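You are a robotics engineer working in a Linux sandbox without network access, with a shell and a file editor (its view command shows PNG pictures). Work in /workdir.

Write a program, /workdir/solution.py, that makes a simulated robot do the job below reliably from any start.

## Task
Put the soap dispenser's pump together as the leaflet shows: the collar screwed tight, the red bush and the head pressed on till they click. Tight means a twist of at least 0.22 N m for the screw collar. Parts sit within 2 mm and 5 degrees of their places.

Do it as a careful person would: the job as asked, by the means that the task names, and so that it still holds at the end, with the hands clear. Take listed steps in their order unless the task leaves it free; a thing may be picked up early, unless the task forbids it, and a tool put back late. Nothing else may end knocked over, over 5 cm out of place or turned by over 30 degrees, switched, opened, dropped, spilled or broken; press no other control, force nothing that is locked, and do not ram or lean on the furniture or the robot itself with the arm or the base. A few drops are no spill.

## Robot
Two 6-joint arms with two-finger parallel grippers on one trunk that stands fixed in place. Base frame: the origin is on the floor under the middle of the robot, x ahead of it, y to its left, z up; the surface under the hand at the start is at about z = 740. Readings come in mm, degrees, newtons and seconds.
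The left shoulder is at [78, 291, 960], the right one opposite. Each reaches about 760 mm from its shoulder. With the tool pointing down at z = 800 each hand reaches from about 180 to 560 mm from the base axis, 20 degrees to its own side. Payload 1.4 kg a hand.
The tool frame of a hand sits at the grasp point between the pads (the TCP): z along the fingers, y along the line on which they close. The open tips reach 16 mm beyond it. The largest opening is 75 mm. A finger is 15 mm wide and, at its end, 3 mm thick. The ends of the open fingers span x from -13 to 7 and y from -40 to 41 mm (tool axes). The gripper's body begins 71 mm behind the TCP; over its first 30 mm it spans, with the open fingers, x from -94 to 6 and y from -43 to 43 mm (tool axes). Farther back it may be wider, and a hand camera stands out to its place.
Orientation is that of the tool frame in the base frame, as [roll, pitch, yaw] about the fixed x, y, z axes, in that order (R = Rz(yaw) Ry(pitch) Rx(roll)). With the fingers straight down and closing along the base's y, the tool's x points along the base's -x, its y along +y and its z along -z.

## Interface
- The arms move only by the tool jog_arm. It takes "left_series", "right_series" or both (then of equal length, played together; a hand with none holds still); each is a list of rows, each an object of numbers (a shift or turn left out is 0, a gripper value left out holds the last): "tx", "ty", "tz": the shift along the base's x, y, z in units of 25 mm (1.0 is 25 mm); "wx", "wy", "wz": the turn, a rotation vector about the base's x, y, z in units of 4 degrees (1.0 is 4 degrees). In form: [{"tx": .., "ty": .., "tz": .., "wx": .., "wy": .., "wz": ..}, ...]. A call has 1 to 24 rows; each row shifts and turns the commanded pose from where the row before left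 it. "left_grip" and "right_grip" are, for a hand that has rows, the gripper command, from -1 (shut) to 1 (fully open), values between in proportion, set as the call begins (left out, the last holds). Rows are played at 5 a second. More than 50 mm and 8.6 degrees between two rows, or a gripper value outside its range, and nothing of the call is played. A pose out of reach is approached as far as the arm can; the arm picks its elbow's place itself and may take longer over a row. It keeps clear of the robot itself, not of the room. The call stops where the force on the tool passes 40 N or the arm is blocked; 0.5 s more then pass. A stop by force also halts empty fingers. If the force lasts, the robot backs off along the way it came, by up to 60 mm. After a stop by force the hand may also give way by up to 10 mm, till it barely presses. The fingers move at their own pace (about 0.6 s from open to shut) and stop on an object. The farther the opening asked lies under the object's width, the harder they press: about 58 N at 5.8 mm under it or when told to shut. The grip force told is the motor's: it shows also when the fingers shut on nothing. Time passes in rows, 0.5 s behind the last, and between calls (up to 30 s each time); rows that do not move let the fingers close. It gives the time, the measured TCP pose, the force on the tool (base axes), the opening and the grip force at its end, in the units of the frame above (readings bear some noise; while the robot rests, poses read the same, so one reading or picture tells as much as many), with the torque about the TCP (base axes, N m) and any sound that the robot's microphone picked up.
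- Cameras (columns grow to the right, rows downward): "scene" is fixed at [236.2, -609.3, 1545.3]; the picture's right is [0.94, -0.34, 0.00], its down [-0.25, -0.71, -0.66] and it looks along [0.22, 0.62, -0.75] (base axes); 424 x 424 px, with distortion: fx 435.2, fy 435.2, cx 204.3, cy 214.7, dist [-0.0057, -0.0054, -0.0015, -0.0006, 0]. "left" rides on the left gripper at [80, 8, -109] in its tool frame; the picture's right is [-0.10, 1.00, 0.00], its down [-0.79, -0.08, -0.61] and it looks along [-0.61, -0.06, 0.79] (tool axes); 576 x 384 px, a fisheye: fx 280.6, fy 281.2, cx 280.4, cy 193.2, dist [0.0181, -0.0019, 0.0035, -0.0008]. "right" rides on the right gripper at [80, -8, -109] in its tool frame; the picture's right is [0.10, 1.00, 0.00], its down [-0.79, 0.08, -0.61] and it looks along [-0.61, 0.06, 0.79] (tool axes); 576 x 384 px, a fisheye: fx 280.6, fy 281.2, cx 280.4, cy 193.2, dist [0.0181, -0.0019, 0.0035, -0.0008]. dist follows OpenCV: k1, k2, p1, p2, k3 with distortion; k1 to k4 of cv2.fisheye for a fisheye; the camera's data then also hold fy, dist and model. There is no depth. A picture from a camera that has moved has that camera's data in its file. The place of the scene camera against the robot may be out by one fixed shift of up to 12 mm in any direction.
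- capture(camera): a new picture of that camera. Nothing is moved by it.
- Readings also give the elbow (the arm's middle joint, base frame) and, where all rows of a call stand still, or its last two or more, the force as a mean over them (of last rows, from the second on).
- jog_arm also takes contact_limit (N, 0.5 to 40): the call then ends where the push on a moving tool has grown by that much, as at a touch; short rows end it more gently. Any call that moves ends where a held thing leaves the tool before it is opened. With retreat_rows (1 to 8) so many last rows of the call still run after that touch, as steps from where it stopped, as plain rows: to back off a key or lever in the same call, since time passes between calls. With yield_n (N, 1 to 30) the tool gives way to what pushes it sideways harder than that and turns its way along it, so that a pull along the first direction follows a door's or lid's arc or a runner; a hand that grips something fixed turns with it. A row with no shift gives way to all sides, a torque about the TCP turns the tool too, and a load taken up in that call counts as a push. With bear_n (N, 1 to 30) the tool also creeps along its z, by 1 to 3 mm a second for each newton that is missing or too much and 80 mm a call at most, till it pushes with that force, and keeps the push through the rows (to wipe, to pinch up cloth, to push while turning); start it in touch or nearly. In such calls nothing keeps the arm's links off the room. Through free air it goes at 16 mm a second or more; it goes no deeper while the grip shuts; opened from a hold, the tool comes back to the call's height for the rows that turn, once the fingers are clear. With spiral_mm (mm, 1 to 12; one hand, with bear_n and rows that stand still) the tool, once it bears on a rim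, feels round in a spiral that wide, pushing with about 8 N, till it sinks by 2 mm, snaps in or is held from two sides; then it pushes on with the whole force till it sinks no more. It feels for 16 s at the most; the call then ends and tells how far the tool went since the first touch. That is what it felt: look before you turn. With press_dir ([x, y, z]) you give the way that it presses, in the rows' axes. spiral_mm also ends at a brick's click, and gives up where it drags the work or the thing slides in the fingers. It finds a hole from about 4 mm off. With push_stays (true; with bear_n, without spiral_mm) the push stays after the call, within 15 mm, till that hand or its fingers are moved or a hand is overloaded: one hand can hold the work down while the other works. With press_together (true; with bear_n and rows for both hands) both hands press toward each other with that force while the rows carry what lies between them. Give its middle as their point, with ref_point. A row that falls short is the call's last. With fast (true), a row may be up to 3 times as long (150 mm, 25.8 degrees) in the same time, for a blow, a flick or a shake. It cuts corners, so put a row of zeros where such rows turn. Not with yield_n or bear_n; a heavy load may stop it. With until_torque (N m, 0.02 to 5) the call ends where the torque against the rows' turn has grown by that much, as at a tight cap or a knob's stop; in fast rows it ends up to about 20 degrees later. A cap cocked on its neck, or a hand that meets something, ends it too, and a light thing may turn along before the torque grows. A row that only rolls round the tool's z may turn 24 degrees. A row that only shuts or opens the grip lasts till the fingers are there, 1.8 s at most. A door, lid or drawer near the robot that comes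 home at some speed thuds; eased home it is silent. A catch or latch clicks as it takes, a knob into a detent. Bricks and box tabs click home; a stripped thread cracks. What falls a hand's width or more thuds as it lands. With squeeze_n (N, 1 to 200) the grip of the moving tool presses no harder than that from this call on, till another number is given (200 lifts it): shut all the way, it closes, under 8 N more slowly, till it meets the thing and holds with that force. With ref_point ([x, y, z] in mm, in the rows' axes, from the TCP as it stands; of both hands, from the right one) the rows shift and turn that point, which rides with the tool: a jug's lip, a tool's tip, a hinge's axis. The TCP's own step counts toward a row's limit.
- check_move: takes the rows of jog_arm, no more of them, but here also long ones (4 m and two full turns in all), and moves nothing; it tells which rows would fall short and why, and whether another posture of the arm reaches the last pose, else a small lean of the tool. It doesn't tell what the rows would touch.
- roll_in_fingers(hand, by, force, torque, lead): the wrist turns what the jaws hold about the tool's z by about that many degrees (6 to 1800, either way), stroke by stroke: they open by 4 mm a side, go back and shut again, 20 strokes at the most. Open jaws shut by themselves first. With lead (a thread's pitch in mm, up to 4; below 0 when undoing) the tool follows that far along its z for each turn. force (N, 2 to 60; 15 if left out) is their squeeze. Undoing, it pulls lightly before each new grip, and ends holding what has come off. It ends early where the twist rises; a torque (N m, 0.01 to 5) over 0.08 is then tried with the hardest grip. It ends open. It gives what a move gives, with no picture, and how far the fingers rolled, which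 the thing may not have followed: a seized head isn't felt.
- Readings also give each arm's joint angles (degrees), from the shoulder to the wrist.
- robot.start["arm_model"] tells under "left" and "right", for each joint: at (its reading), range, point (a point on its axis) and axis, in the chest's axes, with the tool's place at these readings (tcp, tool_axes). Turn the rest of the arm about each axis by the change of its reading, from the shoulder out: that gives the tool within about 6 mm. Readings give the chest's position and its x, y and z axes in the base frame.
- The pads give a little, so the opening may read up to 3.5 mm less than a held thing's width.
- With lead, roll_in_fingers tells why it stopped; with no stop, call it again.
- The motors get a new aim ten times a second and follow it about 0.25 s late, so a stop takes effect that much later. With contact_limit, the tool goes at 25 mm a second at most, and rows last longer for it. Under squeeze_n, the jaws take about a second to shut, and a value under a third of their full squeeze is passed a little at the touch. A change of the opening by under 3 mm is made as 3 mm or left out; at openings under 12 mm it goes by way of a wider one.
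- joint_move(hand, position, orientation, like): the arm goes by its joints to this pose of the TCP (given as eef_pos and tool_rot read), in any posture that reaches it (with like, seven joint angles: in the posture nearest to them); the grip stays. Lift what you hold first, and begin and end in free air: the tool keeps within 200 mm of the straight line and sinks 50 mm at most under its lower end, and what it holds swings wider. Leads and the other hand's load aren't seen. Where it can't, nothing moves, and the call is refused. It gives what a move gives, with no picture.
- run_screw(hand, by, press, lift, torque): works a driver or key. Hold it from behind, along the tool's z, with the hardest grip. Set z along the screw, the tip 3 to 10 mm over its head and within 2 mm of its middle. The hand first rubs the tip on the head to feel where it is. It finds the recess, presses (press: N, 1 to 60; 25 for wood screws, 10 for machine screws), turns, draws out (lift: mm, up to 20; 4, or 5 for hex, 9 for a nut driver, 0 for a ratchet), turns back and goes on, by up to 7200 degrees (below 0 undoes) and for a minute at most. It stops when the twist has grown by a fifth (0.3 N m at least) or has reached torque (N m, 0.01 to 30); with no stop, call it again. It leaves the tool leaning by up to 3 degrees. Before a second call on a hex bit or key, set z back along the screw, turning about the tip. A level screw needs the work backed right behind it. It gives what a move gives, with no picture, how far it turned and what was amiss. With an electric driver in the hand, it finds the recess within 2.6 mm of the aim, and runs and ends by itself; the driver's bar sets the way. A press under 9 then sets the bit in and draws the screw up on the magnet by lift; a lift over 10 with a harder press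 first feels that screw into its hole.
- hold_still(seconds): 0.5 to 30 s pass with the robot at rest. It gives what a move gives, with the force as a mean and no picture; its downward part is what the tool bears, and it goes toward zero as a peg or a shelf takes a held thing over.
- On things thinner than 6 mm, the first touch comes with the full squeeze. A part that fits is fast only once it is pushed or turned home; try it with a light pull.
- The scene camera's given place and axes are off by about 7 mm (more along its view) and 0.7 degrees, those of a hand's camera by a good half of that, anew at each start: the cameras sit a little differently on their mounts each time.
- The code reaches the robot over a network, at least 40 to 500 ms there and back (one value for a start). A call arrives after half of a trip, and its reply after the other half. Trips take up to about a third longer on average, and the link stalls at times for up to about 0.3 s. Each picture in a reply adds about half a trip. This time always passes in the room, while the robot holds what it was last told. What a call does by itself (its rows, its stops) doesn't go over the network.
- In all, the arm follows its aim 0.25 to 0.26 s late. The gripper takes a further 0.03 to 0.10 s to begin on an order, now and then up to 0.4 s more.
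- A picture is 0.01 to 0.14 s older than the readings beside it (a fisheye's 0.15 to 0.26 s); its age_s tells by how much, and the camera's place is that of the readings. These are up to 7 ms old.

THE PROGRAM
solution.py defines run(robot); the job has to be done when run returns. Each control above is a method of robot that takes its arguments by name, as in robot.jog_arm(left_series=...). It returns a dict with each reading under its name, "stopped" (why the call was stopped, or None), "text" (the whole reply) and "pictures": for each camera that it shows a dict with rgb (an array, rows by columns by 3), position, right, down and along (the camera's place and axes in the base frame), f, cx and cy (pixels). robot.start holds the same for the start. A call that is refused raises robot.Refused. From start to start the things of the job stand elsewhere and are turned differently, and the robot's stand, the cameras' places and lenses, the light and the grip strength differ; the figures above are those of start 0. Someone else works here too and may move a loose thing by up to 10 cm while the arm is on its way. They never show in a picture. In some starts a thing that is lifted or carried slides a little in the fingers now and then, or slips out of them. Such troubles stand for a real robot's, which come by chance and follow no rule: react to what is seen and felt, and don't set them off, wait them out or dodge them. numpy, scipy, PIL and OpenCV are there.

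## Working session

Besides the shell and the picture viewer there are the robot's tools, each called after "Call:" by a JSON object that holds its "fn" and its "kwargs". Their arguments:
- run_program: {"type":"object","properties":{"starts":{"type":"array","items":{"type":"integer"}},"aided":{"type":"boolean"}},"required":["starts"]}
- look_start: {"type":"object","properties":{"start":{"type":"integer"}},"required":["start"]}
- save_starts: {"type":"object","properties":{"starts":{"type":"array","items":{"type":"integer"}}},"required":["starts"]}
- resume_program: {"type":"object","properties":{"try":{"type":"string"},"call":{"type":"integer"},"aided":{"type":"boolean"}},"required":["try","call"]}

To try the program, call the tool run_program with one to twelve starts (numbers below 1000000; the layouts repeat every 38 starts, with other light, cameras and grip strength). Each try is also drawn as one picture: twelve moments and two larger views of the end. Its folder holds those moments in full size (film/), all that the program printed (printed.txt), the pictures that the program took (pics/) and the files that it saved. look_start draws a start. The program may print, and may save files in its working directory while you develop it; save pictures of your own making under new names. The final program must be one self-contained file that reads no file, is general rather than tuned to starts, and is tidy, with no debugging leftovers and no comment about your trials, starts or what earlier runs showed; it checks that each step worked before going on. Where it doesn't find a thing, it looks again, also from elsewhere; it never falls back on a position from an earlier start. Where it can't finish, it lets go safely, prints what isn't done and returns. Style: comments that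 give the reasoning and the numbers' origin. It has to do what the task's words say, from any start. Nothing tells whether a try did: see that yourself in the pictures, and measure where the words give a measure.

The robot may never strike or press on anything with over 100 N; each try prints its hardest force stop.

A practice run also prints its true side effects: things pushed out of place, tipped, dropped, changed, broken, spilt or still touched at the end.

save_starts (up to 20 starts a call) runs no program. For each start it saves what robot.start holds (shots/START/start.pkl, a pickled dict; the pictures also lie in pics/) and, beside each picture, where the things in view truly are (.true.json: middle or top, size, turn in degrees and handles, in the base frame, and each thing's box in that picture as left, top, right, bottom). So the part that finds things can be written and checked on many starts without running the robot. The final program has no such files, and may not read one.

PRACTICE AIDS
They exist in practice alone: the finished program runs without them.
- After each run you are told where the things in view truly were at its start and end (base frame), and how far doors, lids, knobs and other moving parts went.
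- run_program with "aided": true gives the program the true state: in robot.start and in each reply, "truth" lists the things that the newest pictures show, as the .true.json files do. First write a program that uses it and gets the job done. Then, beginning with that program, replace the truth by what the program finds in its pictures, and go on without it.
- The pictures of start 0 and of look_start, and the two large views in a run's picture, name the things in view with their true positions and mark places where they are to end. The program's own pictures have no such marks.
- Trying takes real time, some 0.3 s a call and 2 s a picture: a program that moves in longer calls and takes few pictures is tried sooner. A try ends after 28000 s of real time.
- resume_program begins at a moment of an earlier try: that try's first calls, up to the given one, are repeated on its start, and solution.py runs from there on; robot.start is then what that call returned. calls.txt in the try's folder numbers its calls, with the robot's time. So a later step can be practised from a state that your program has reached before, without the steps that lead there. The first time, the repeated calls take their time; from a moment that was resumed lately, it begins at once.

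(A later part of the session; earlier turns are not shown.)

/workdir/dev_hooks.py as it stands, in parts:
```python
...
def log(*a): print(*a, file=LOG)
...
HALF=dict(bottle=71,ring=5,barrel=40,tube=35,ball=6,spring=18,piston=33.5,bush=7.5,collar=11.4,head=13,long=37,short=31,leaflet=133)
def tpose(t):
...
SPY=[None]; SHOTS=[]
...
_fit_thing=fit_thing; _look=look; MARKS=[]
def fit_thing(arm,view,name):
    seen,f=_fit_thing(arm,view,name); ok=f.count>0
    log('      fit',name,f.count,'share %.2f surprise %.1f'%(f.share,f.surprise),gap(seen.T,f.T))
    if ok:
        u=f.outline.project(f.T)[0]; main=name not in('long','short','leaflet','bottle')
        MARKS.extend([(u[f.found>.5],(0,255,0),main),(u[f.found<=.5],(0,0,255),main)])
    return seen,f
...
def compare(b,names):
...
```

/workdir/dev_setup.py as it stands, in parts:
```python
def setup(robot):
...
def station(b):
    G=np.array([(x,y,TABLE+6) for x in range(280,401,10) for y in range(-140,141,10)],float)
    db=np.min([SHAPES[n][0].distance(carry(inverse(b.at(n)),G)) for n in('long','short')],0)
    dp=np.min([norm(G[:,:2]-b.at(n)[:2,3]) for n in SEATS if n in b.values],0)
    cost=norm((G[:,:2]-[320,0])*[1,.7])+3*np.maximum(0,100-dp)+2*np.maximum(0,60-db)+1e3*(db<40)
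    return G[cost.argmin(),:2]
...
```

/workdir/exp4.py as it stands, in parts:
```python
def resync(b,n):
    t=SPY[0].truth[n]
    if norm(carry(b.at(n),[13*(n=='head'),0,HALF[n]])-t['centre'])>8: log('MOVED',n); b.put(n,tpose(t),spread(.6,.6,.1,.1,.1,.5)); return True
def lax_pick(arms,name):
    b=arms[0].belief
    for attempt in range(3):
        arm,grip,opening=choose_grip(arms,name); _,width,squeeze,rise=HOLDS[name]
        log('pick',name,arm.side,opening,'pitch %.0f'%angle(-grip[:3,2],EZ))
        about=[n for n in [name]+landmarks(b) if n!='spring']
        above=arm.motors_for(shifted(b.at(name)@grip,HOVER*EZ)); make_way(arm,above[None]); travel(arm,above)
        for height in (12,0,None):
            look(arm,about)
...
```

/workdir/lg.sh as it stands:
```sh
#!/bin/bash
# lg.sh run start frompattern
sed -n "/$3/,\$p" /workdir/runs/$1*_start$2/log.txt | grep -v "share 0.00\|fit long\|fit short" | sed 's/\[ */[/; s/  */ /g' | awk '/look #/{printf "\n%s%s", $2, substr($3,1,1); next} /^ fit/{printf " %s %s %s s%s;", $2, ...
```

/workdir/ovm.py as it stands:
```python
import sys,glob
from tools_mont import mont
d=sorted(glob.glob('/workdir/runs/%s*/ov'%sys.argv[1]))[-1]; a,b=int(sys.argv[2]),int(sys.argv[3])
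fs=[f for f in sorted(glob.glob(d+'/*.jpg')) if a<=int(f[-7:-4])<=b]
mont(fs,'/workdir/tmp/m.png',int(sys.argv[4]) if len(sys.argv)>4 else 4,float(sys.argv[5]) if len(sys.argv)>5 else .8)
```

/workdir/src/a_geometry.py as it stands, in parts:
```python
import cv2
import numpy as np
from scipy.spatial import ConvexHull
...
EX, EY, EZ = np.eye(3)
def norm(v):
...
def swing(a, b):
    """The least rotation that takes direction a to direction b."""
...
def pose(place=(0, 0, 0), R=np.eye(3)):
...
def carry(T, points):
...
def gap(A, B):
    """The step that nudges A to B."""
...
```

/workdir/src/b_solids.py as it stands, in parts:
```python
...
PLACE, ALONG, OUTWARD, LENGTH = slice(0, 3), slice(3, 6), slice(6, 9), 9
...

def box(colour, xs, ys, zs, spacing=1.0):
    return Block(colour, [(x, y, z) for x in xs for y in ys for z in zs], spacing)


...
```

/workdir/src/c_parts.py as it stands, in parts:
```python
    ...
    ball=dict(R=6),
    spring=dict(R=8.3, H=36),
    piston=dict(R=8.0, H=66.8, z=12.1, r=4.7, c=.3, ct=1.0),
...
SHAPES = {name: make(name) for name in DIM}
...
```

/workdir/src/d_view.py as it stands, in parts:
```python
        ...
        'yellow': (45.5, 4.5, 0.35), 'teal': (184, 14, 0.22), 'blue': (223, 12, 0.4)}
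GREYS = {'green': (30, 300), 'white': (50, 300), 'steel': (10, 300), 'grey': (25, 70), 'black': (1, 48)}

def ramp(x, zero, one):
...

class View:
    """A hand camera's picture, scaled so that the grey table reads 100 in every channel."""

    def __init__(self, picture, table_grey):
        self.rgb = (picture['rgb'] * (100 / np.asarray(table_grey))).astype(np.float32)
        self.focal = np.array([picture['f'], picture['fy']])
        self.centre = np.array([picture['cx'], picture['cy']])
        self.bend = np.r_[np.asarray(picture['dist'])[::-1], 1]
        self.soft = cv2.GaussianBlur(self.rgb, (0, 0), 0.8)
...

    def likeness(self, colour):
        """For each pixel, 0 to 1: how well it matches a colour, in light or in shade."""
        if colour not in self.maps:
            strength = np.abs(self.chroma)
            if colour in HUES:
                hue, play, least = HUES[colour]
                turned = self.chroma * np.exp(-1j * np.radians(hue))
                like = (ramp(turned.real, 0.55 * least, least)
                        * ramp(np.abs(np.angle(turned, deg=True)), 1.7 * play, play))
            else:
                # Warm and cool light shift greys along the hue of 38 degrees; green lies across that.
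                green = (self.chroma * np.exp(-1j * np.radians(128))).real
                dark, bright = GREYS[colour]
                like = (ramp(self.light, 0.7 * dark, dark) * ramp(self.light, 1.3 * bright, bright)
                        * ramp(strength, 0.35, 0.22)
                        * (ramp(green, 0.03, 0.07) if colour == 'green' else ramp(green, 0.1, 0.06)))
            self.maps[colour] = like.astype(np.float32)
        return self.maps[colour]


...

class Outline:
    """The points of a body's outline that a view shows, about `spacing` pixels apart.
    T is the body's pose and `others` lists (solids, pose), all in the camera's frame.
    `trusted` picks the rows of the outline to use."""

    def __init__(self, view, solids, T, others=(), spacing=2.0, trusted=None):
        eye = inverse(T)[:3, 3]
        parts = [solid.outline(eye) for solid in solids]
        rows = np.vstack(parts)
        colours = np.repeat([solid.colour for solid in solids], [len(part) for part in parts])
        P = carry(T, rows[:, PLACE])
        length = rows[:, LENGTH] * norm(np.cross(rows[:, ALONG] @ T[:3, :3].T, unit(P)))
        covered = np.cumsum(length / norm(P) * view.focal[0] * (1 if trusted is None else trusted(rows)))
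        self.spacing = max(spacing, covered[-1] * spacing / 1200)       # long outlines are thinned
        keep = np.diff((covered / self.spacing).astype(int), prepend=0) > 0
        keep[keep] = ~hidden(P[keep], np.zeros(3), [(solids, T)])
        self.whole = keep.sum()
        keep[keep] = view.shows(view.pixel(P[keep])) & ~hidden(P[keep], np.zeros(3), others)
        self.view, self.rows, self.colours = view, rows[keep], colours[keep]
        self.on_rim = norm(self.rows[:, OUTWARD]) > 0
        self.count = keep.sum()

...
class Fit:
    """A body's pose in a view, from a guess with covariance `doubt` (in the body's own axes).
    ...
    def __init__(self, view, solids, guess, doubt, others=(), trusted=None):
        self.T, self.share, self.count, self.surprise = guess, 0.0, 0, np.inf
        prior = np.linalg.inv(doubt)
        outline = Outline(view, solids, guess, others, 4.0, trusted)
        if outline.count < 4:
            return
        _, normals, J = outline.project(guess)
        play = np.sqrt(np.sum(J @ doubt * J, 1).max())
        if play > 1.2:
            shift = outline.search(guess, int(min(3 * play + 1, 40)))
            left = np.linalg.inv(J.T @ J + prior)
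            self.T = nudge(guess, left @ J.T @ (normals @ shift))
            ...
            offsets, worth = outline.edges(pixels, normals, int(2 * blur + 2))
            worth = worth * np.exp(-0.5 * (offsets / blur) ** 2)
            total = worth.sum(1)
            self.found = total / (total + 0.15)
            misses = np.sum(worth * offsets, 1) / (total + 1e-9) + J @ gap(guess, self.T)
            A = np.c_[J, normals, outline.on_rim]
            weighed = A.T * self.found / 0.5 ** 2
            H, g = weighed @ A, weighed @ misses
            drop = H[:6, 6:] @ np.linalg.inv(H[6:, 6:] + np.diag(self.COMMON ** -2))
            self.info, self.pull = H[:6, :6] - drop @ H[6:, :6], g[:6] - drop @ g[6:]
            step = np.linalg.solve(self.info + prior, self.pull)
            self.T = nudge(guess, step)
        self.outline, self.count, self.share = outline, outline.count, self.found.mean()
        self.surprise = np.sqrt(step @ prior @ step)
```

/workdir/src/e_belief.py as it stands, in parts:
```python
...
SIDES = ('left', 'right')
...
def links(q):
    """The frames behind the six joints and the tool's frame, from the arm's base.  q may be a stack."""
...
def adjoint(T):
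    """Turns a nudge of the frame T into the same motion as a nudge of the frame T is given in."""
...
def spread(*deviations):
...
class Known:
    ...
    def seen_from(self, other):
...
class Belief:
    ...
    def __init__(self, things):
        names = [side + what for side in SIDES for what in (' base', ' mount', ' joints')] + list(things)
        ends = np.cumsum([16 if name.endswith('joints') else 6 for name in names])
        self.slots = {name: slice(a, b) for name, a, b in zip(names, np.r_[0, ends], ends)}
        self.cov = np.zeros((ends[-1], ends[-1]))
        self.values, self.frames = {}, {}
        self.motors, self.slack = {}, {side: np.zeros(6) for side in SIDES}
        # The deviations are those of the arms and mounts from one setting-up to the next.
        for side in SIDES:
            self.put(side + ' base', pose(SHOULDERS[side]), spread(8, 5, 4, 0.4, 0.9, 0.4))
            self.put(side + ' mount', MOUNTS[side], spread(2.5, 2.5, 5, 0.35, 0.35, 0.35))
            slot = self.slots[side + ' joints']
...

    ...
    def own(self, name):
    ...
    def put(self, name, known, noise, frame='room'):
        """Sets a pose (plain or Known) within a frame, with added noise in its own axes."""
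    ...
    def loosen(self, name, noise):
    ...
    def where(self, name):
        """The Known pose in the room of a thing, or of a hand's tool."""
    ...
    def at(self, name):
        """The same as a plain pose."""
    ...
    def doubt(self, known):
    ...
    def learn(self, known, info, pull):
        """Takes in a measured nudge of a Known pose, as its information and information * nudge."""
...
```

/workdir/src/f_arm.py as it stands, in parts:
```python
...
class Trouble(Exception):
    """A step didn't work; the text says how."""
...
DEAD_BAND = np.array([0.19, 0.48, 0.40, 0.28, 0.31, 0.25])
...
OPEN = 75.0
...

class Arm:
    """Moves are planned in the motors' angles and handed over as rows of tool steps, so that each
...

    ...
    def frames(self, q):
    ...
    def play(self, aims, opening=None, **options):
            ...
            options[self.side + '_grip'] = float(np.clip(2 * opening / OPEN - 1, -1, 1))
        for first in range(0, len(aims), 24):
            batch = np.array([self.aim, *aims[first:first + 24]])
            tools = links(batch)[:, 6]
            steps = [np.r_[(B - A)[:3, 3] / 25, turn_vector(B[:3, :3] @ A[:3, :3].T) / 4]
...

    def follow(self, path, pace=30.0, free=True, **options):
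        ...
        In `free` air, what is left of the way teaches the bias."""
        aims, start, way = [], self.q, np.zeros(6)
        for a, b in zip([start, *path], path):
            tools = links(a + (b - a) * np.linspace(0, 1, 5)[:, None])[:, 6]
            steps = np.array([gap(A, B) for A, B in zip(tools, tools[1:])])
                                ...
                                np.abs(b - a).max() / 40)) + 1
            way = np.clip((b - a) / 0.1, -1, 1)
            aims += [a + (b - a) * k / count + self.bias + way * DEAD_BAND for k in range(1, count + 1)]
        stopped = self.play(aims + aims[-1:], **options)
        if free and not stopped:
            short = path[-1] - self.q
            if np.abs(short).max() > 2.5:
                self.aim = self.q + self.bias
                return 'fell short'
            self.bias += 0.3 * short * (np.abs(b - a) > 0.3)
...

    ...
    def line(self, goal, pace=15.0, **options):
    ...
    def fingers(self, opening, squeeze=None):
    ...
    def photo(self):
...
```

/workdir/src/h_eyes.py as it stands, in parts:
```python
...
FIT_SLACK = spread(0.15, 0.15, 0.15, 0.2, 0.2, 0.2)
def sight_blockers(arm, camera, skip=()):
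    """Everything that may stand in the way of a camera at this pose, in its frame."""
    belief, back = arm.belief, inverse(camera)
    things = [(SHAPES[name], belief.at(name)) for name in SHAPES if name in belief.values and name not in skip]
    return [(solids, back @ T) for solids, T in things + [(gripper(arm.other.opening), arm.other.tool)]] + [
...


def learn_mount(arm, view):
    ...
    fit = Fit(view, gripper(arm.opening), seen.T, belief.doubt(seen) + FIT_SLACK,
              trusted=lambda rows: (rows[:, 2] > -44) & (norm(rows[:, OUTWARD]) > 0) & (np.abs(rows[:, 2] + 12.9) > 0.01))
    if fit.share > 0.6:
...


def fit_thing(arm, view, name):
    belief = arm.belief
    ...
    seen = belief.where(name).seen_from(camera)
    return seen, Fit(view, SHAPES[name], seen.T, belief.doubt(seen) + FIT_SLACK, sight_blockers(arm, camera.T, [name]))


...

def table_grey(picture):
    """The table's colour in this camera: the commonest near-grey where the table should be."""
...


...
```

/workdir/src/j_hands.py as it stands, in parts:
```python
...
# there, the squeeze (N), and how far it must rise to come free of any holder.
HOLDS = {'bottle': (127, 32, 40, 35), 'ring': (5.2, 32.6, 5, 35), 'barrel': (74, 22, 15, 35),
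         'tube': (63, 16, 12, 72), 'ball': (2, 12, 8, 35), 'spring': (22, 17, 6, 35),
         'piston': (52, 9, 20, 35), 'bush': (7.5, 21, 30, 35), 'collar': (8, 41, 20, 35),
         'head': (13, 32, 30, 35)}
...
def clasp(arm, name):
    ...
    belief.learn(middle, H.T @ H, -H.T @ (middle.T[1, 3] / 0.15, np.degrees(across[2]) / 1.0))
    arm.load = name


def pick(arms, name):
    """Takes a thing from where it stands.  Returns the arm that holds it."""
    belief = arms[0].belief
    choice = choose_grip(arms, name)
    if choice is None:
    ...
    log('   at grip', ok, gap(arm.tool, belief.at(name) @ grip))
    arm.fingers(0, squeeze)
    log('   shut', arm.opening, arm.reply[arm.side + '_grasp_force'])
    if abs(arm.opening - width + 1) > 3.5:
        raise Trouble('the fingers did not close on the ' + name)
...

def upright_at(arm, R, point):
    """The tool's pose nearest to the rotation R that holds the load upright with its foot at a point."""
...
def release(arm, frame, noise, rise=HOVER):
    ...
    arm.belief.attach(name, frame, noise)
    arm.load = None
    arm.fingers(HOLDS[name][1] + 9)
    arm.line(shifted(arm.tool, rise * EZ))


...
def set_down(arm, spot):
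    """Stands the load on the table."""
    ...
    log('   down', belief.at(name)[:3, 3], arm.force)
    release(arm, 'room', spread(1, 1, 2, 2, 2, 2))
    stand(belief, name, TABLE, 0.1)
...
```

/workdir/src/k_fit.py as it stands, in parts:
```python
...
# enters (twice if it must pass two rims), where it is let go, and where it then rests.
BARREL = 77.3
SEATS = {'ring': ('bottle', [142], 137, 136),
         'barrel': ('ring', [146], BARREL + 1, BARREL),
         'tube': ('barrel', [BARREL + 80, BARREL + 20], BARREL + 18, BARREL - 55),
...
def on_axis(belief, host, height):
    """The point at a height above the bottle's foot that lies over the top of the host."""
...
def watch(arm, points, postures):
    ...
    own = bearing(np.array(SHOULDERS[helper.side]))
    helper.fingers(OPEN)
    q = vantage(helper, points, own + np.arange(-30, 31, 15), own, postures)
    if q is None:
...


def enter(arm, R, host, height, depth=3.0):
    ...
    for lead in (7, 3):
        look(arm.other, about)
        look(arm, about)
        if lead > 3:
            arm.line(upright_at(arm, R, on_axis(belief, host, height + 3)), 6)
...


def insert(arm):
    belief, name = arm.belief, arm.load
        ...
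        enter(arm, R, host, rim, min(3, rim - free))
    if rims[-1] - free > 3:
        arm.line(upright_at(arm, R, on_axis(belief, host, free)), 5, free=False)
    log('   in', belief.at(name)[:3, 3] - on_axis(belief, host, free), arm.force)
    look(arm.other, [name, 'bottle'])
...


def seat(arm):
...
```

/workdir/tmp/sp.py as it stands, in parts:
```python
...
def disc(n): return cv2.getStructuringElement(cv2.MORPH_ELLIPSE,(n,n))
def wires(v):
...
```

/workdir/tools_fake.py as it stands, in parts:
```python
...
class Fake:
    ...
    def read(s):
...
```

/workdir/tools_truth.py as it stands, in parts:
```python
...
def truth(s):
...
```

View /workdir/tmp/m.png

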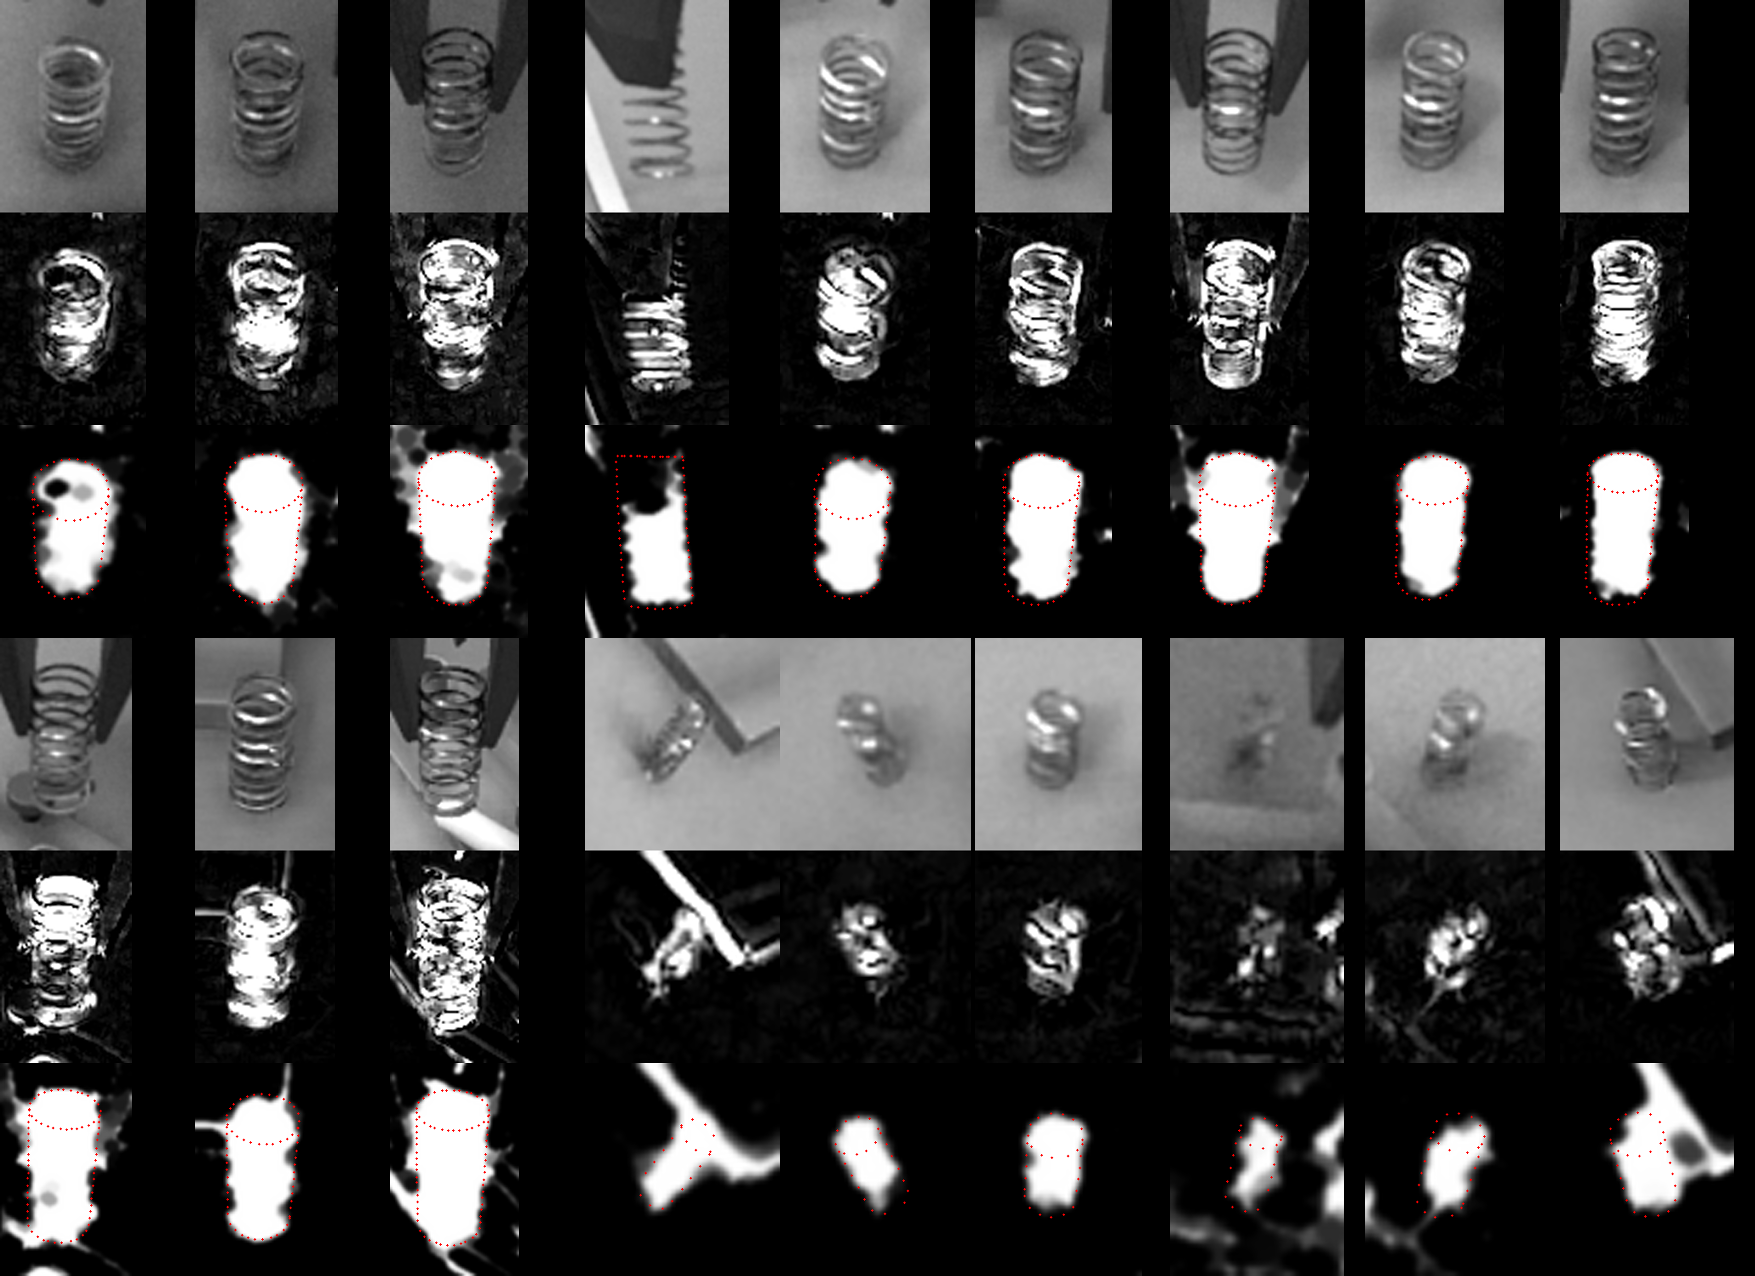

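```bash
cd /workdir; export OMP_NUM_THREADS=1; python3 - <<'E'
def rep(f,a,b,n=1):
    s=open(f).read(); assert s.count(a)>=1,(f,a); open(f,'w').write(s.replace(a,b))
rep('src/b_solids.py','''def box(colour,''','''class Squashed(Solid):
    """A soft solid, flattened along its y to a share of its width."""

    def __init__(self, solid, share):
        self.solid, self.scale = solid, np.array([1, share, 1])
        self.colour, self.middle, self.extent = solid.colour, solid.middle, solid.extent

    def outline(self, eye):
        rows = self.solid.outline(eye / self.scale)
        return rows * np.r_[self.scale, self.scale, 1 / self.scale, 1]

    def blocks(self, points, eye):
        return self.solid.blocks(points / self.scale, eye / self.scale)


def box(colour,''')
rep('src/d_view.py',"""    def likeness(self, colour):""","""    def wires(self):
        \"\"\"The spring mirrors its surroundings and has no colour of its own.  This gives a view
        that is bright wherever the picture is full of lines under five pixels wide.\"\"\"
        if 'wires' not in self.maps:
            light = np.log(self.soft.mean(2) + 25)
            thin = cv2.morphologyEx(light, cv2.MORPH_CLOSE, disc(5)) - cv2.morphologyEx(light, cv2.MORPH_OPEN, disc(5))
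            busy = cv2.GaussianBlur(cv2.morphologyEx(ramp(thin, 0.02, 0.07), cv2.MORPH_CLOSE, disc(7)), (0, 0), 1.0)
            view = self.maps['wires'] = copy.copy(self)
            view.rgb = view.soft = np.dstack([40 * busy] * 3)
            view.maps = {'steel': busy, 'wires': view}
        return self.maps['wires']

    def likeness(self, colour):""")
rep('src/d_view.py',"class View:","def disc(size):\n    return cv2.getStructuringElement(cv2.MORPH_ELLIPSE, (size, size))\n\n\nclass View:")
rep('src/d_view.py',"'steel': (10, 300), ","")
rep('src/d_view.py',"""        outline = Outline(view, solids, guess, others, 4.0, trusted)""","""        common = self.COMMON
        if solids[0].colour == 'steel':
            view, trusted, common = view.wires(), on_rim, 3 * common
        outline = Outline(view, solids, guess, others, 4.0, trusted)""")
rep('src/d_view.py',"np.diag(self.COMMON ** -2)","np.diag(common ** -2)")
rep('src/d_view.py',"self.on_rim = norm(self.rows[:, OUTWARD]) > 0","self.on_rim = on_rim(self.rows)")
rep('src/d_view.py',"class Outline:","def on_rim(rows):\n    return norm(rows[:, OUTWARD]) > 0\n\n\nclass Outline:")
rep('src/a_geometry.py',"import cv2\n","import copy\n\nimport cv2\n")
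rep('src/c_parts.py',"spring=dict(R=8.3, H=36)","spring=dict(R=8.0, H=36)")
rep('src/e_belief.py',"        self.values, self.frames = {}, {}\n","        self.values, self.frames, self.shapes = {}, {}, dict(things)\n")
rep('src/h_eyes.py',"things = [(SHAPES[name], belief.at(name))","things = [(belief.shapes[name], belief.at(name))")
rep('src/h_eyes.py',"Fit(view, SHAPES[name],","Fit(view, belief.shapes[name],")
rep('src/h_eyes.py',"(norm(rows[:, OUTWARD]) > 0)","on_rim(rows)")
rep('src/j_hands.py',"'ring': (5.2, 32.6, 5, 35), 'barrel': (74, 22, 15, 35)","'ring': (5.2, 32.8, 3, 35), 'barrel': (73.5, 21.6, 15, 35)")
rep('src/j_hands.py',"""    arm.fingers(0, squeeze)
""","""    arm.fingers(25 if name == 'ring' else 0, squeeze)
""")
rep('src/j_hands.py',"    if abs(arm.opening - width + 1) > 3.5:","    if name != 'ring' and abs(arm.opening - width + 1) > 3.5:")
rep('src/j_hands.py',"""    arm.load = name
""","""    arm.load = name
    if name == 'ring':
        across = belief.values[name][1, :3]
        turned = belief.own(name) @ pose(R=swing(EY, across * (1, 1, 0)))
        belief.put(name, turned, spread(0, 0, 0, 0, 0, 3), arm.side)
        belief.shapes[name] = [Squashed(SHAPES[name][0], arm.opening / HOLDS[name][1])]
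""")
rep('src/j_hands.py',"""    arm.load = None
""","""    arm.load, arm.belief.shapes[name] = None, SHAPES[name]
""")
rep('src/f_arm.py',"""            if np.abs(short).max() > 2.5:
""","""            if np.abs(short).max() > 2.5:
                log('SHORT', self.side, path[-1], self.q, self.other.q, self.reply['text'][:300])
""")
s=open('src/k_fit.py').read()
s=s.replace("BARREL = 77.3","BARREL = 77.3").replace("    helper.fingers(OPEN)\n","")
open('src/k_fit.py','w').write(s)
s=open('dev_setup.py').read()
s+='''
def resync(b,n):
    t=SPY[0].truth[n]
    if norm(carry(b.at(n),[13*(n=='head'),0,HALF[n]])-t['centre'])>8 and t['tilt']<3: log('MOVED',n); b.put(n,tpose(t),spread(.6,.6,.1,.1,.1,.5)); return True
def pick2(arms,n):
    try: return pick(arms,n)
    except Trouble as e:
        log('TROUBLE',e); b=arms[0].belief
        if 'not where' not in str(e) or not resync(b,n): raise
        return pick(arms,n)
'''
open('dev_setup.py','w').write(s)
E
cat > exp2.py <<'E'
@guarded
def run(robot):
    robot,b,arms=setup(robot)
    spot=station(b); arm=pick2(arms,'bottle'); set_down(arm,spot); compare(b,['bottle'])
    for n in ('ring','barrel','tube','ball','spring','piston'):
        arm=pick2(arms,n); insert(arm); seat(arm); compare(b,[n,'bottle'])
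E
sed -i 's/range(280,401,10) for y in range(-140,141,10)/range(300,401,10) for y in range(-100,101,10)/; s/(G\[:,:2\]-\[320,0\])\*\[1,.7\]/(G[:,:2]-[350,0])*[1,1.3]/; s/100-dp/85-dp/' dev_setup.py; python3 build.py dev_hooks.py dev_setup.py exp2.py
```

```text
1482 lines
```

Call:
{"fn": "run_program", "kwargs": {"starts": [4,16], "aided": true}}

```text
start 4: the program ran to its end; ended at 155 s after 101 calls; force stops 0; side effects: none; picture: runs/017_start4/film.png
truly, at the start (base frame, mm): soap dispenser middle [516.0, -29.0, 811.0], turned 96.0 degrees; seal ring middle [569.0, -213.0, 745.0], turned 28.0 degrees; pump barrel middle [554.0, 174.0, 780.0], turned 119.0 degrees; dip tube middle [448.0, -413.0, 789.0], turned -83.0 degrees; valve ball middle [354.0, 80.0, 746.0], turned 103.0 degrees; pump spring middle [379.0, -86.0, 758.0], turned -132.0 degrees; pump piston middle [441.0, -350.0, 785.0], turned -83.0 degrees; guide bush middle [436.0, 31.0, 747.0], turned 68.0 degrees; screw collar middle [559.0, -126.0, 751.0], turned -116.0 degrees; pump head middle [478.0, 106.0, 765.0], turned 52.0 degrees; drying board middle [434.0, -286.0, 777.0], turned -83.0 degrees; drying board middle [436.0, 173.0, 771.0], turned -88.0 degrees
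truly, at the end (base frame, mm): soap dispenser middle [328.0, -1.0, 815.0], turned 109.0 degrees; seal ring middle [318.0, 10.0, 884.0], turned 58.0 degrees; pump barrel middle [357.0, -23.0, 900.0], turned 37.0 degrees; dip tube middle [448.0, -413.0, 789.0], turned -83.0 degrees; valve ball middle [354.0, 80.0, 746.0], turned 103.0 degrees; pump spring middle [379.0, -86.0, 758.0], turned -132.0 degrees; pump piston middle [441.0, -350.0, 785.0], turned -83.0 degrees; guide bush middle [436.0, 31.0, 747.0], turned 68.0 degrees; screw collar middle [559.0, -126.0, 751.0], turned -116.0 degrees; pump head middle [478.0, 106.0, 765.0], turned 52.0 degrees; drying board middle [436.0, 173.0, 771.0], turned -88.0 degrees; drying board middle [434.0, -286.0, 777.0], turned -83.0 degrees; leaflet middle [734.0, -112.0, 873.0], turned -85.0 degrees
FAILED     return self._answer()
           ~~~~~~~~~~~~^^
Refused: row 1 steps farther than a row can; nothing moved

start 16: the program ran to its end; ended at 113 s after 77 calls; force stops 0; side effects: pump barrel is still touched; picture: runs/017_start16/film.png
truly, at the start (base frame, mm): soap dispenser middle [532.0, 15.0, 811.0], turned -86.0 degrees; seal ring middle [415.0, -35.0, 745.0], turned -110.0 degrees; pump barrel middle [460.0, 367.0, 780.0], turned 98.0 degrees; dip tube middle [460.0, -398.0, 789.0], turned -90.0 degrees; valve ball middle [367.0, 272.0, 746.0], turned 18.0 degrees; pump spring middle [534.0, -378.0, 758.0], turned -132.0 degrees; pump piston middle [461.0, -334.0, 785.0], turned -90.0 degrees; guide bush middle [366.0, -207.0, 747.0], turned -112.0 degrees; screw collar middle [498.0, -209.0, 763.0], turned 11.0 degrees; pump head middle [378.0, 24.0, 753.0], turned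 -91.0 degrees; drying board middle [455.0, 200.0, 771.0], turned -90.0 degrees; drying board middle [461.0, -270.0, 777.0], turned -90.0 degrees
truly, at the end (base frame, mm): soap dispenser middle [310.0, -2.0, 811.0], turned -74.0 degrees; seal ring middle [311.0, -2.0, 881.0], turned -90.0 degrees; pump barrel middle [465.0, 368.0, 781.0], turned 80.0 degrees; valve ball middle [367.0, 272.0, 746.0], turned 18.0 degrees; guide bush middle [366.0, -207.0, 747.0], turned -112.0 degrees; screw collar middle [498.0, -209.0, 763.0], turned 11.0 degrees; pump head middle [378.0, 24.0, 753.0], turned -91.0 degrees; drying board middle [455.0, 200.0, 771.0], turned -90.0 degrees; drying board middle [461.0, -270.0, 777.0], turned -90.0 degrees
FAILED arms,n)
                ~~~~^^^^^^^^
  File "solution.py", line 1234, in pick
    raise Trouble('the fingers did not close on the ' + name)
<run_path>.Trouble: the fingers did not close on the barrel
```

```bash
cd /workdir; ./lg.sh 017 4 "^pick ring" | head -60; ./lg.sh 017 16 "^pick ring" | head -36; python3 ovm.py 017_start4 16 36 7 .55; cp tmp/m.png tmp/m2.png;  python3 ovm.py 017_start16 16 29 7 .55; python3 tools_mont.py tmp/m.png 1 1 tmp/m2.png tmp/m.png
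```

```text
pick ring right opening 46.8 pitch 20
#13r ring 196 0.83 s1.9;
#14r ring 218 0.82 s1.6;
#15r ring 228 0.81 s0.6;
 at grip True [-0.02 0.01 -0.1 -0.03 0.62 1.16]
 shut 24.6 0.9
#16r ring 188 0.73 s1.7;
 in hand [-1.61 0.77 1.33 0.4 0.69 -20.99] 24.6
#17l ring 66 0.79 s2.0; bottle 247 0.74 s6.4;
#18r ring 190 0.74 s1.8; bottle 393 0.68 s6.2;
#19l ring 70 0.73 s1.2; bottle 211 0.49 s9.0;
#20r ring 188 0.75 s1.7; bottle 415 0.67 s6.2;
 lined up True [0.29 0.28 1.74] tilt 0.6 sd [1.3 1.57 0.56 0.3 0.19 2.66]
 dipped [0.57 0.47 -0.51] [-3. -4.4 -1. ]
 in [1.38 1.71 3.87] [2.8 0.7 3.3]
#21l ring 66 0.39 s2.4; bottle 201 0.70 s7.1;
#22l ring 104 0.46 s3.4; bottle 196 0.69 s7.4;
#23r ring 219 0.43 s6.1; bottle 346 0.64 s6.4;
 seated [-0. 0. 136.] tilt 0.0
 ring belief [342.94 -7.6 881. ] tilt 0.0 sd [1.34 1.51 1.5 ] truth [342.0, -10.0, 886.0] 40 [869.0, 903.0]
 bottle belief [342.94 -7.6 811. ] tilt 0.0 sd [1.37 1.26 0.1 ] truth [339.0, -13.0, 811.0] 0 [740.0, 882.0]
pick barrel left opening 35.6 pitch 20
#24l barrel 272 0.81 s2.3;
#25l barrel 297 0.81 s1.6;
#26l barrel 313 0.78 s1.5;
 at grip True [0.82 0.12 0.43 0.04 -0.01 0.97]
 shut 20.5 11.0
#27l barrel 284 0.75 s2.6;
 in hand [-0.83 0.16 -0.24 0.53 0.2 -0.81] 20.5
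#28r barrel 183 0.76 s3.5; ring 82 0.57 s1.7; bottle 348 0.40 s5.5;
#29l barrel 284 0.69 s2.7; ring 106 0.38 s5.5; bottle 232 0.43 s8.0;
#30r barrel 182 0.78 s1.1; ring 78 0.71 s1.4; bottle 363 0.43 s4.3;
#31l barrel 286 0.68 s2.1; ring 91 0.27 s2.2; bottle 231 0.43 s7.4;
 lined up True [0.09 -0.08 1.33] tilt 0.3 sd [0.95 0.8 0.34 0.28 0.3 6.4 ]
 dipped [-0.19 0.06 -0.1 ] [-3.2 4.5 -2.8]
 in [59.97 -58.42 66.5 ] [ 2.3 -1.7 12.3]
#32r bottle 369 0.17 s3.3;
Traceback (most recent call last):
 File "solution.py", line 1462, in run
 try: f(robot)
 ~^^^^^^^
 File "solution.py", line 1481, in run
 arm=pick2(arms,n); insert(arm); seat(arm); compare(b,[n,'bottle'])
 ~~~~^^^^^
 File "solution.py", line 1372, in seat
 release(arm, 'bottle', np.zeros((6, 6)), 30)
 ~~~~~~~^^^^^^^^^^^^^^^^^^^^^^^^^^^^^^^^^^^^^
 File "solution.py", line 1267, in release
 arm.line(shifted(arm.tool, rise * EZ))
 ~~~~~~~~^^^^^^^^^^^^^^^^^^^^^^^^^^^^^^
 File "solution.py", line 850, in line
 return self.follow(path, pace, **options)
 ~~~~~~~~~~~^^^^^^^^^^^^^^^^^^^^^^^
 File "solution.py", line 829, in follow
 stopped = self.play(aims + aims[-1:], **options)
 File "solution.py", line 810, in play
 self.note(self.robot.jog_arm(**{self.side + '_series': rows}, **options))
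 ~~~~~~~~~~~~~~~~~~^^^^^^^^^^^^^^^^^^^^^^^^^^^^^^^^^^^^^^^^^^^^
 File "solution.py", line 1400, in call

pick ring right opening 46.8 pitch 10
#13r ring 200 0.82 s2.2; bottle 196 0.62 s1.9;
#14r ring 223 0.80 s2.5; bottle 191 0.61 s2.5;
#15r ring 243 0.80 s0.9;
 at grip True [-0.26 -0.01 -0.28 -0.15 0.35 0.95]
 shut 23.2 1.0
#16r ring 199 0.76 s1.0;
 in hand [-0.27 0.15 0.75 0.09 0.2 144.64] 23.2
#17l ring 56 0.71 s1.4; bottle 196 0.62 s2.0;
#18r ring 200 0.74 s1.2; bottle 425 0.69 s1.4;
#19l ring 57 0.68 s1.3; bottle 180 0.63 s1.0;
#20r ring 201 0.74 s0.9; bottle 413 0.68 s0.7;
 lined up True [0.52 0.29 3.41] tilt 0.2 sd [0.24 0.36 0.23 0.27 0.14 4.58]
 dipped [-0.37 -0.96 -2.04] [-1.8 -3.7 -0.9]
 in [0.37 -0.14 2.1 ] [1.7 2.2 2.9]
#21l ring 45 0.45 s1.0; bottle 170 0.58 s1.4;
#22l ring 112 0.75 s1.8; bottle 149 0.57 s2.1;
#23r ring 204 0.81 s1.9; bottle 340 0.59 s2.6;
 seated [0.05 0.51 136.44] tilt 0.6
 ring belief [310.75 -1.69 881.76] tilt 0.6 sd [0.31 0.29 0.16] truth [311.0, -2.0, 881.0] 0 [876.0, 886.0]
 bottle belief [310.33 -1.84 811.32] tilt 0.2 sd [0.28 0.25 0.09] truth [310.0, -2.0, 811.0] 0 [740.0, 882.0]
pick barrel left opening 35.6 pitch 20
#24l barrel 263 0.75 s2.2;
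#25l barrel 292 0.73 s2.2;
#26l barrel 307 0.71 s1.5;
 at grip True [-0.15 -0.12 -0.51 -0.04 0.4 -0.28]
 shut 29.6 14.3
TROUBLE the fingers did not close on the barrel
Traceback (most recent call last):
 File "solution.py", line 1462, in run
 try: f(robot)
 ~^^^^^^^
 File "solution.py", line 1481, in run
 arm=pick2(arms,n); insert(arm); seat(arm); compare(b,[n,'bottle'])
 File "solution.py", line 1471, in pick2
```

View /workdir/tmp/m.png

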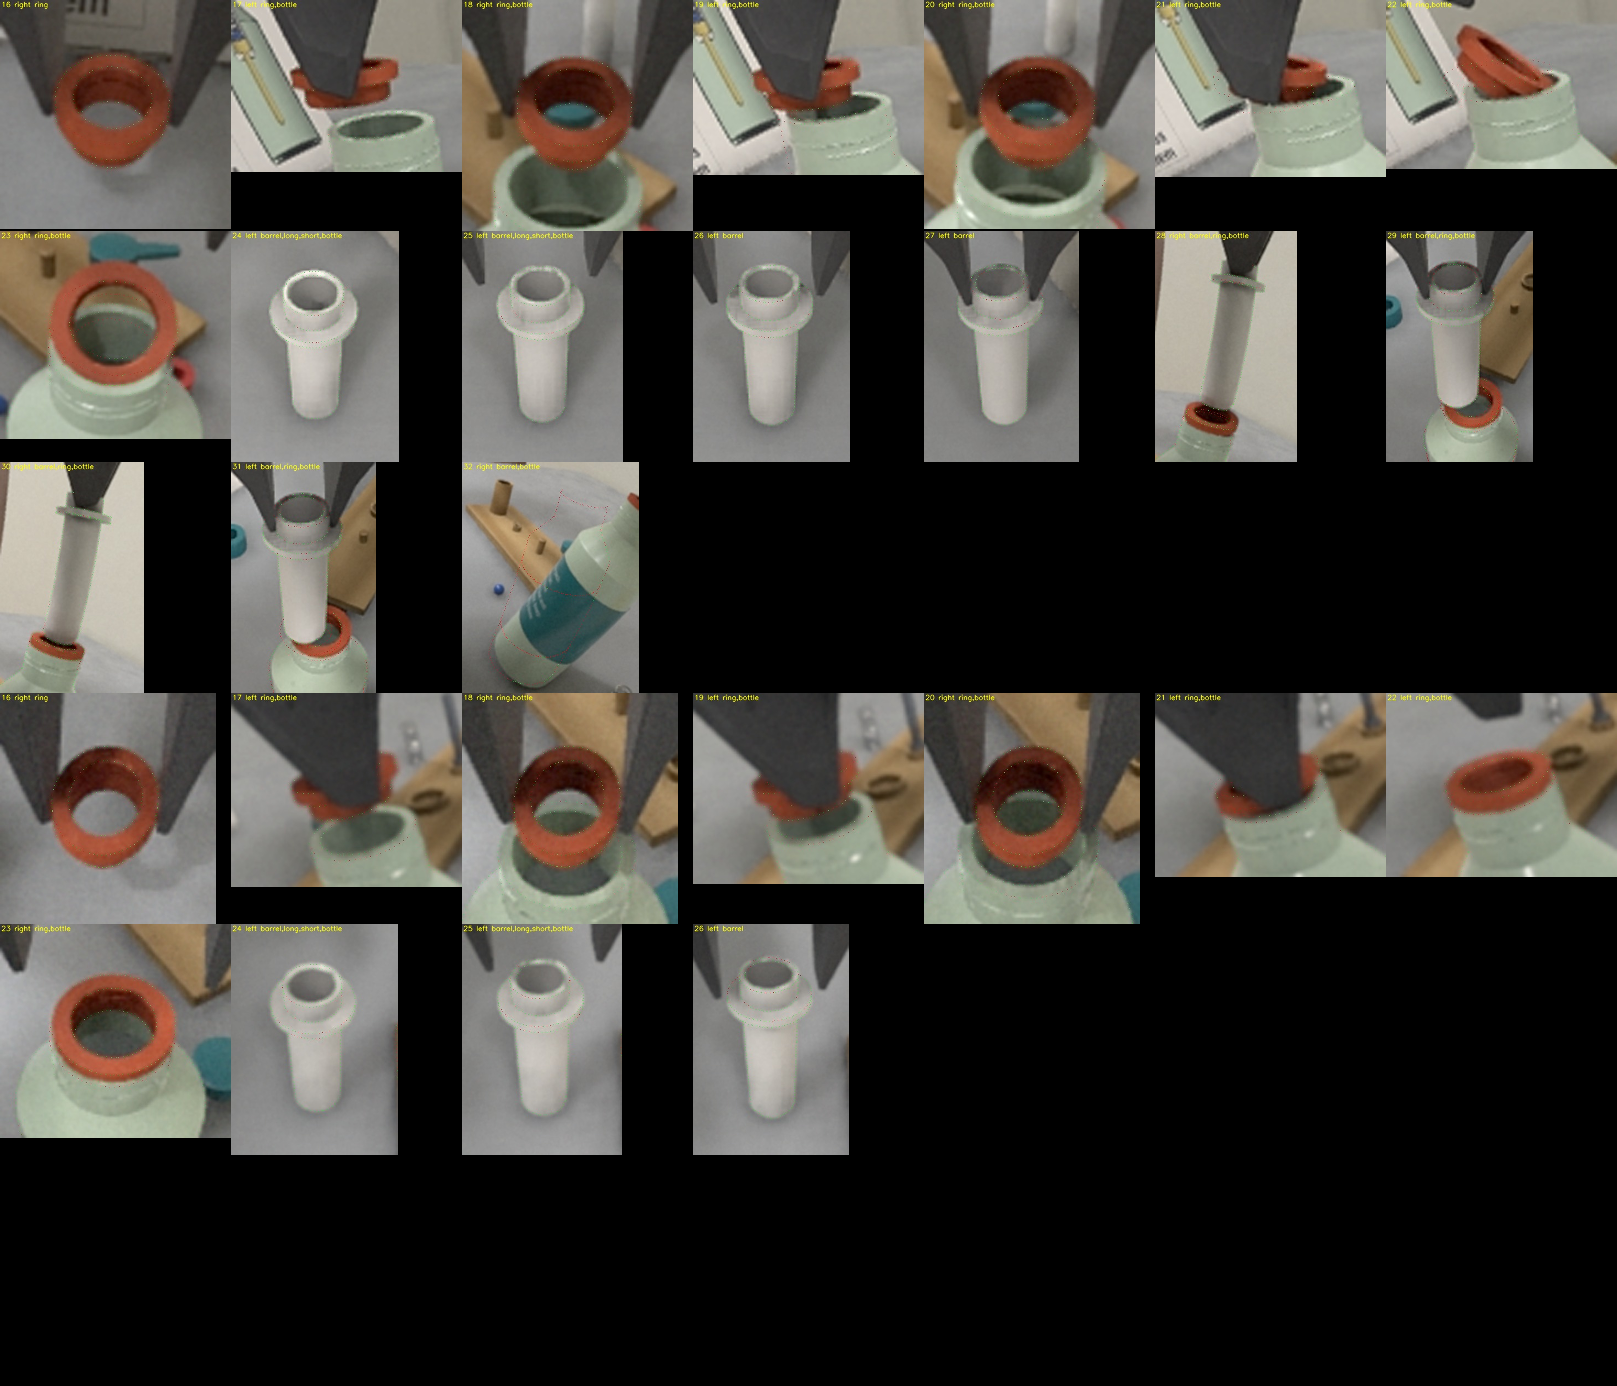

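```bash
cd /workdir; ./lg.sh 017 4 "^pick bottle" | head -14; cat > rep.py <<'E'
def rep(f,a,b):
    s=open('/workdir/'+f).read(); assert s.count(a)>=1,(f,a); open('/workdir/'+f,'w').write(s.replace(a,b))
def cut(f,a,b,new):
    "replace from marker a up to (not including) marker b (None: the end)"
    s=open('/workdir/'+f).read(); i=s.index(a); j=len(s) if b is None else s.index(b,i+1); open('/workdir/'+f,'w').write(s[:i]+new+s[j:])
E
python3 - <<'E'
from rep import *
rep('src/d_view.py',"self.outline, self.count, self.share = outline, outline.count, self.found.mean()","self.outline, self.count = outline, outline.count\n        self.share = np.average(self.found > 0.5, weights=0.2 + outline.on_rim)")
cut('src/h_eyes.py',"def fit_thing","def table_grey",'''def fit_thing(arm, view, name, noise=0.0):
    belief = arm.belief
    camera = belief.camera(arm.side)
    seen = belief.where(name).seen_from(camera)
    blockers = sight_blockers(arm, camera.T, [name])
    return seen, Fit(view, belief.shapes[name], seen.T, belief.doubt(seen) + FIT_SLACK + noise, blockers)


def shift_noise(belief, name):
    """How far a thing may have shifted unnoticed: in the fingers, on the bottle or over the table."""
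    frame, middle = belief.frames[name], pose(SHAPES[name][0].middle)
    if frame != 'room':
        return adjoint(middle) @ (spread(4, 4, 4, 9, 9, 9) if frame in SIDES else spread(1, 1, 3, 3, 3, 9)) @ adjoint(middle).T
    A = adjoint(middle @ pose(R=belief.at(name)[:3, :3].T))
    return A @ spread(6, 6, 0.2, 0.3, 0.3, 5) @ A.T


def look(arm, names, view=None):
    """Takes a picture and learns from each of the named things that is found about where the belief
    has it.  Returns name: True (found), False (in sight, but not there) or None (out of sight)."""
    view, found, belief = view or arm.photo(), {}, arm.belief
    for name in names:
        seen, fit = fit_thing(arm, view, name)
        if fit.count >= 15 and (fit.share < 0.75 or fit.surprise > 4):
            noise = shift_noise(belief, name)
            _, wider = fit_thing(arm, view, name, noise)
            if wider.share > max(0.65, fit.share + (0.08 if fit.surprise < 4 else -0.05)):
                belief.loosen(name, noise)
                fit = wider
        found[name] = None if fit.count < 15 else bool(fit.share > 0.6 and fit.surprise < 4)
        if found[name]:
            belief.learn(seen, fit.info, fit.pull)
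    return found


''')
rep('dev_hooks.py',"def fit_thing(arm,view,name):\n    seen,f=_fit_thing(arm,view,name); ok=f.count>0\n    log('      fit',name,","def fit_thing(arm,view,name,noise=0.0):\n    seen,f=_fit_thing(arm,view,name,noise); ok=f.count>0\n    log('      fit',name+'*'*(np.ndim(noise)>0),")
s=open('dev_hooks.py').read()
s+='''
_play=Arm.play; FL=open('forces.txt','w',buffering=1)
def play(self,aims,opening=None,**o):
    r=_play(self,aims,opening,**o)
    if not r: print(self.side,*np.r_[self.aim,self.q,self.bias,self.force,self.reply[self.side+'_moment']].round(3),file=FL)
    return r
Arm.play=play
'''
open('dev_hooks.py','w').write(s)
cut('src/f_arm.py',"        for first in range(0, len(aims), 24):","            tools = links(batch)",'''        aims = [*ramp_to(self.aim, aims[0], 40), *aims[1:]]
        for first in range(0, len(aims), 24):
            batch = np.array([self.aim, *aims[first:first + 24]])
''')
cut('src/f_arm.py',"            tools = links(a + (b - a) * np.linspace","        stopped = self.play",'''            way = np.clip((b - a) / 0.1, -1, 1)
            aims += list(ramp_to(a, b, pace) + self.bias + way * DEAD_BAND)
''')
rep('src/f_arm.py',"class Arm:",'''def ramp_to(a, b, pace):
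    """Even steps from one posture to another: `pace` mm and 6.5 degrees of the tool at most."""
    tools = links(a + (b - a) * np.linspace(0, 1, 5)[:, None])[:, 6]
    steps = np.array([gap(A, B) for A, B in zip(tools, tools[1:])])
    count = int(4 * max(norm(steps[:, :3]).max() / pace, norm(steps[:, 3:]).max() / 6.5, np.abs(b - a).max() / 40)) + 1
    return a + (b - a) * np.arange(1, count + 1)[:, None] / count


class Arm:''')
rep('src/f_arm.py',"aims, start, way = [], self.q, np.zeros(6)\n        for a, b in zip([start, *path], path):","aims = []\n        for a, b in zip([self.q, *path], path):")
rep('src/j_hands.py',"'barrel': (73.5, 21.6, 15, 35)","'barrel': (65, 31.5, 12, 35)")
rep('src/j_hands.py',"release(arm, 'room', spread(1, 1, 2, 2, 2, 2))","release(arm, 'room', spread(3, 3, 2, 2, 2, 2))")
rep('src/k_fit.py',"[146], BARREL + 1, BARREL)","[146], BARREL + 6, BARREL)")
cut('src/k_fit.py',"    if rims[-1] - free > 3:","    log('   in'",'''    lower(arm, R, host, free)
''')
rep('src/k_fit.py',"def insert(arm):",'''def lower(arm, R, host, height):
    """Takes the load straight down, in steps so short that a snag pushes with a few newtons only."""
    belief, step = arm.belief, 5.0
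    above = lambda: belief.at(arm.load)[2, 3] - on_axis(belief, host, height)[2]
    while above() > 1.2:
        before, step = above(), min(step, above())
        arm.line(upright_at(arm, R, on_axis(belief, host, height + before - step)), 5, free=False)
        log('   lower', belief.at(arm.load)[:3, 3] - on_axis(belief, host, height), arm.force)
        if before - above() < step - 2.5:
            raise Trouble('the %s is stuck' % arm.load)
        step += 4


def insert(arm):''')
rep('src/k_fit.py',"""        look(arm.other, about)
        look(arm, about)
        if lead""","""        found = look(arm.other, about), look(arm, about)
        if not all(any(f[n] for f in found) for n in (name, host)):
            raise Trouble('the %s and the %s are not both in sight' % (name, host))
        if lead""")
E
python3 build.py dev_hooks.py dev_setup.py exp2.py
```

```text
pick bottle right opening 46 pitch 30
#7r bottle 355 0.70 s1.5;
#8r bottle 451 0.68 s1.5;
#9r bottle 448 0.67 s0.6;
 at grip True [0.19 0.39 -0.21 0.67 0.5 0.65]
 shut 32.4 36.1
#10r bottle 445 0.66 s1.4;
 in hand [-1.25 2.04 -1.64 0.48 0.38 -1.94] 32.4
 force [2.8 2.6 -2. ] [-0.35 -0.36 -0.09 -0.72 -0.09 -0.26]
#11r bottle 443 0.65 s1.0;
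 down [343.01 -7.63 741.41] [0.3 1. 3.2]
#12r bottle 285 0.73 s5.9;
 bottle belief [342.97 -7.68 811. ] tilt 0.0 sd [1.37 1.28 0.1 ] truth [339.0, -13.0, 811.0] 0 [740.0, 882.0]
1524 lines
```

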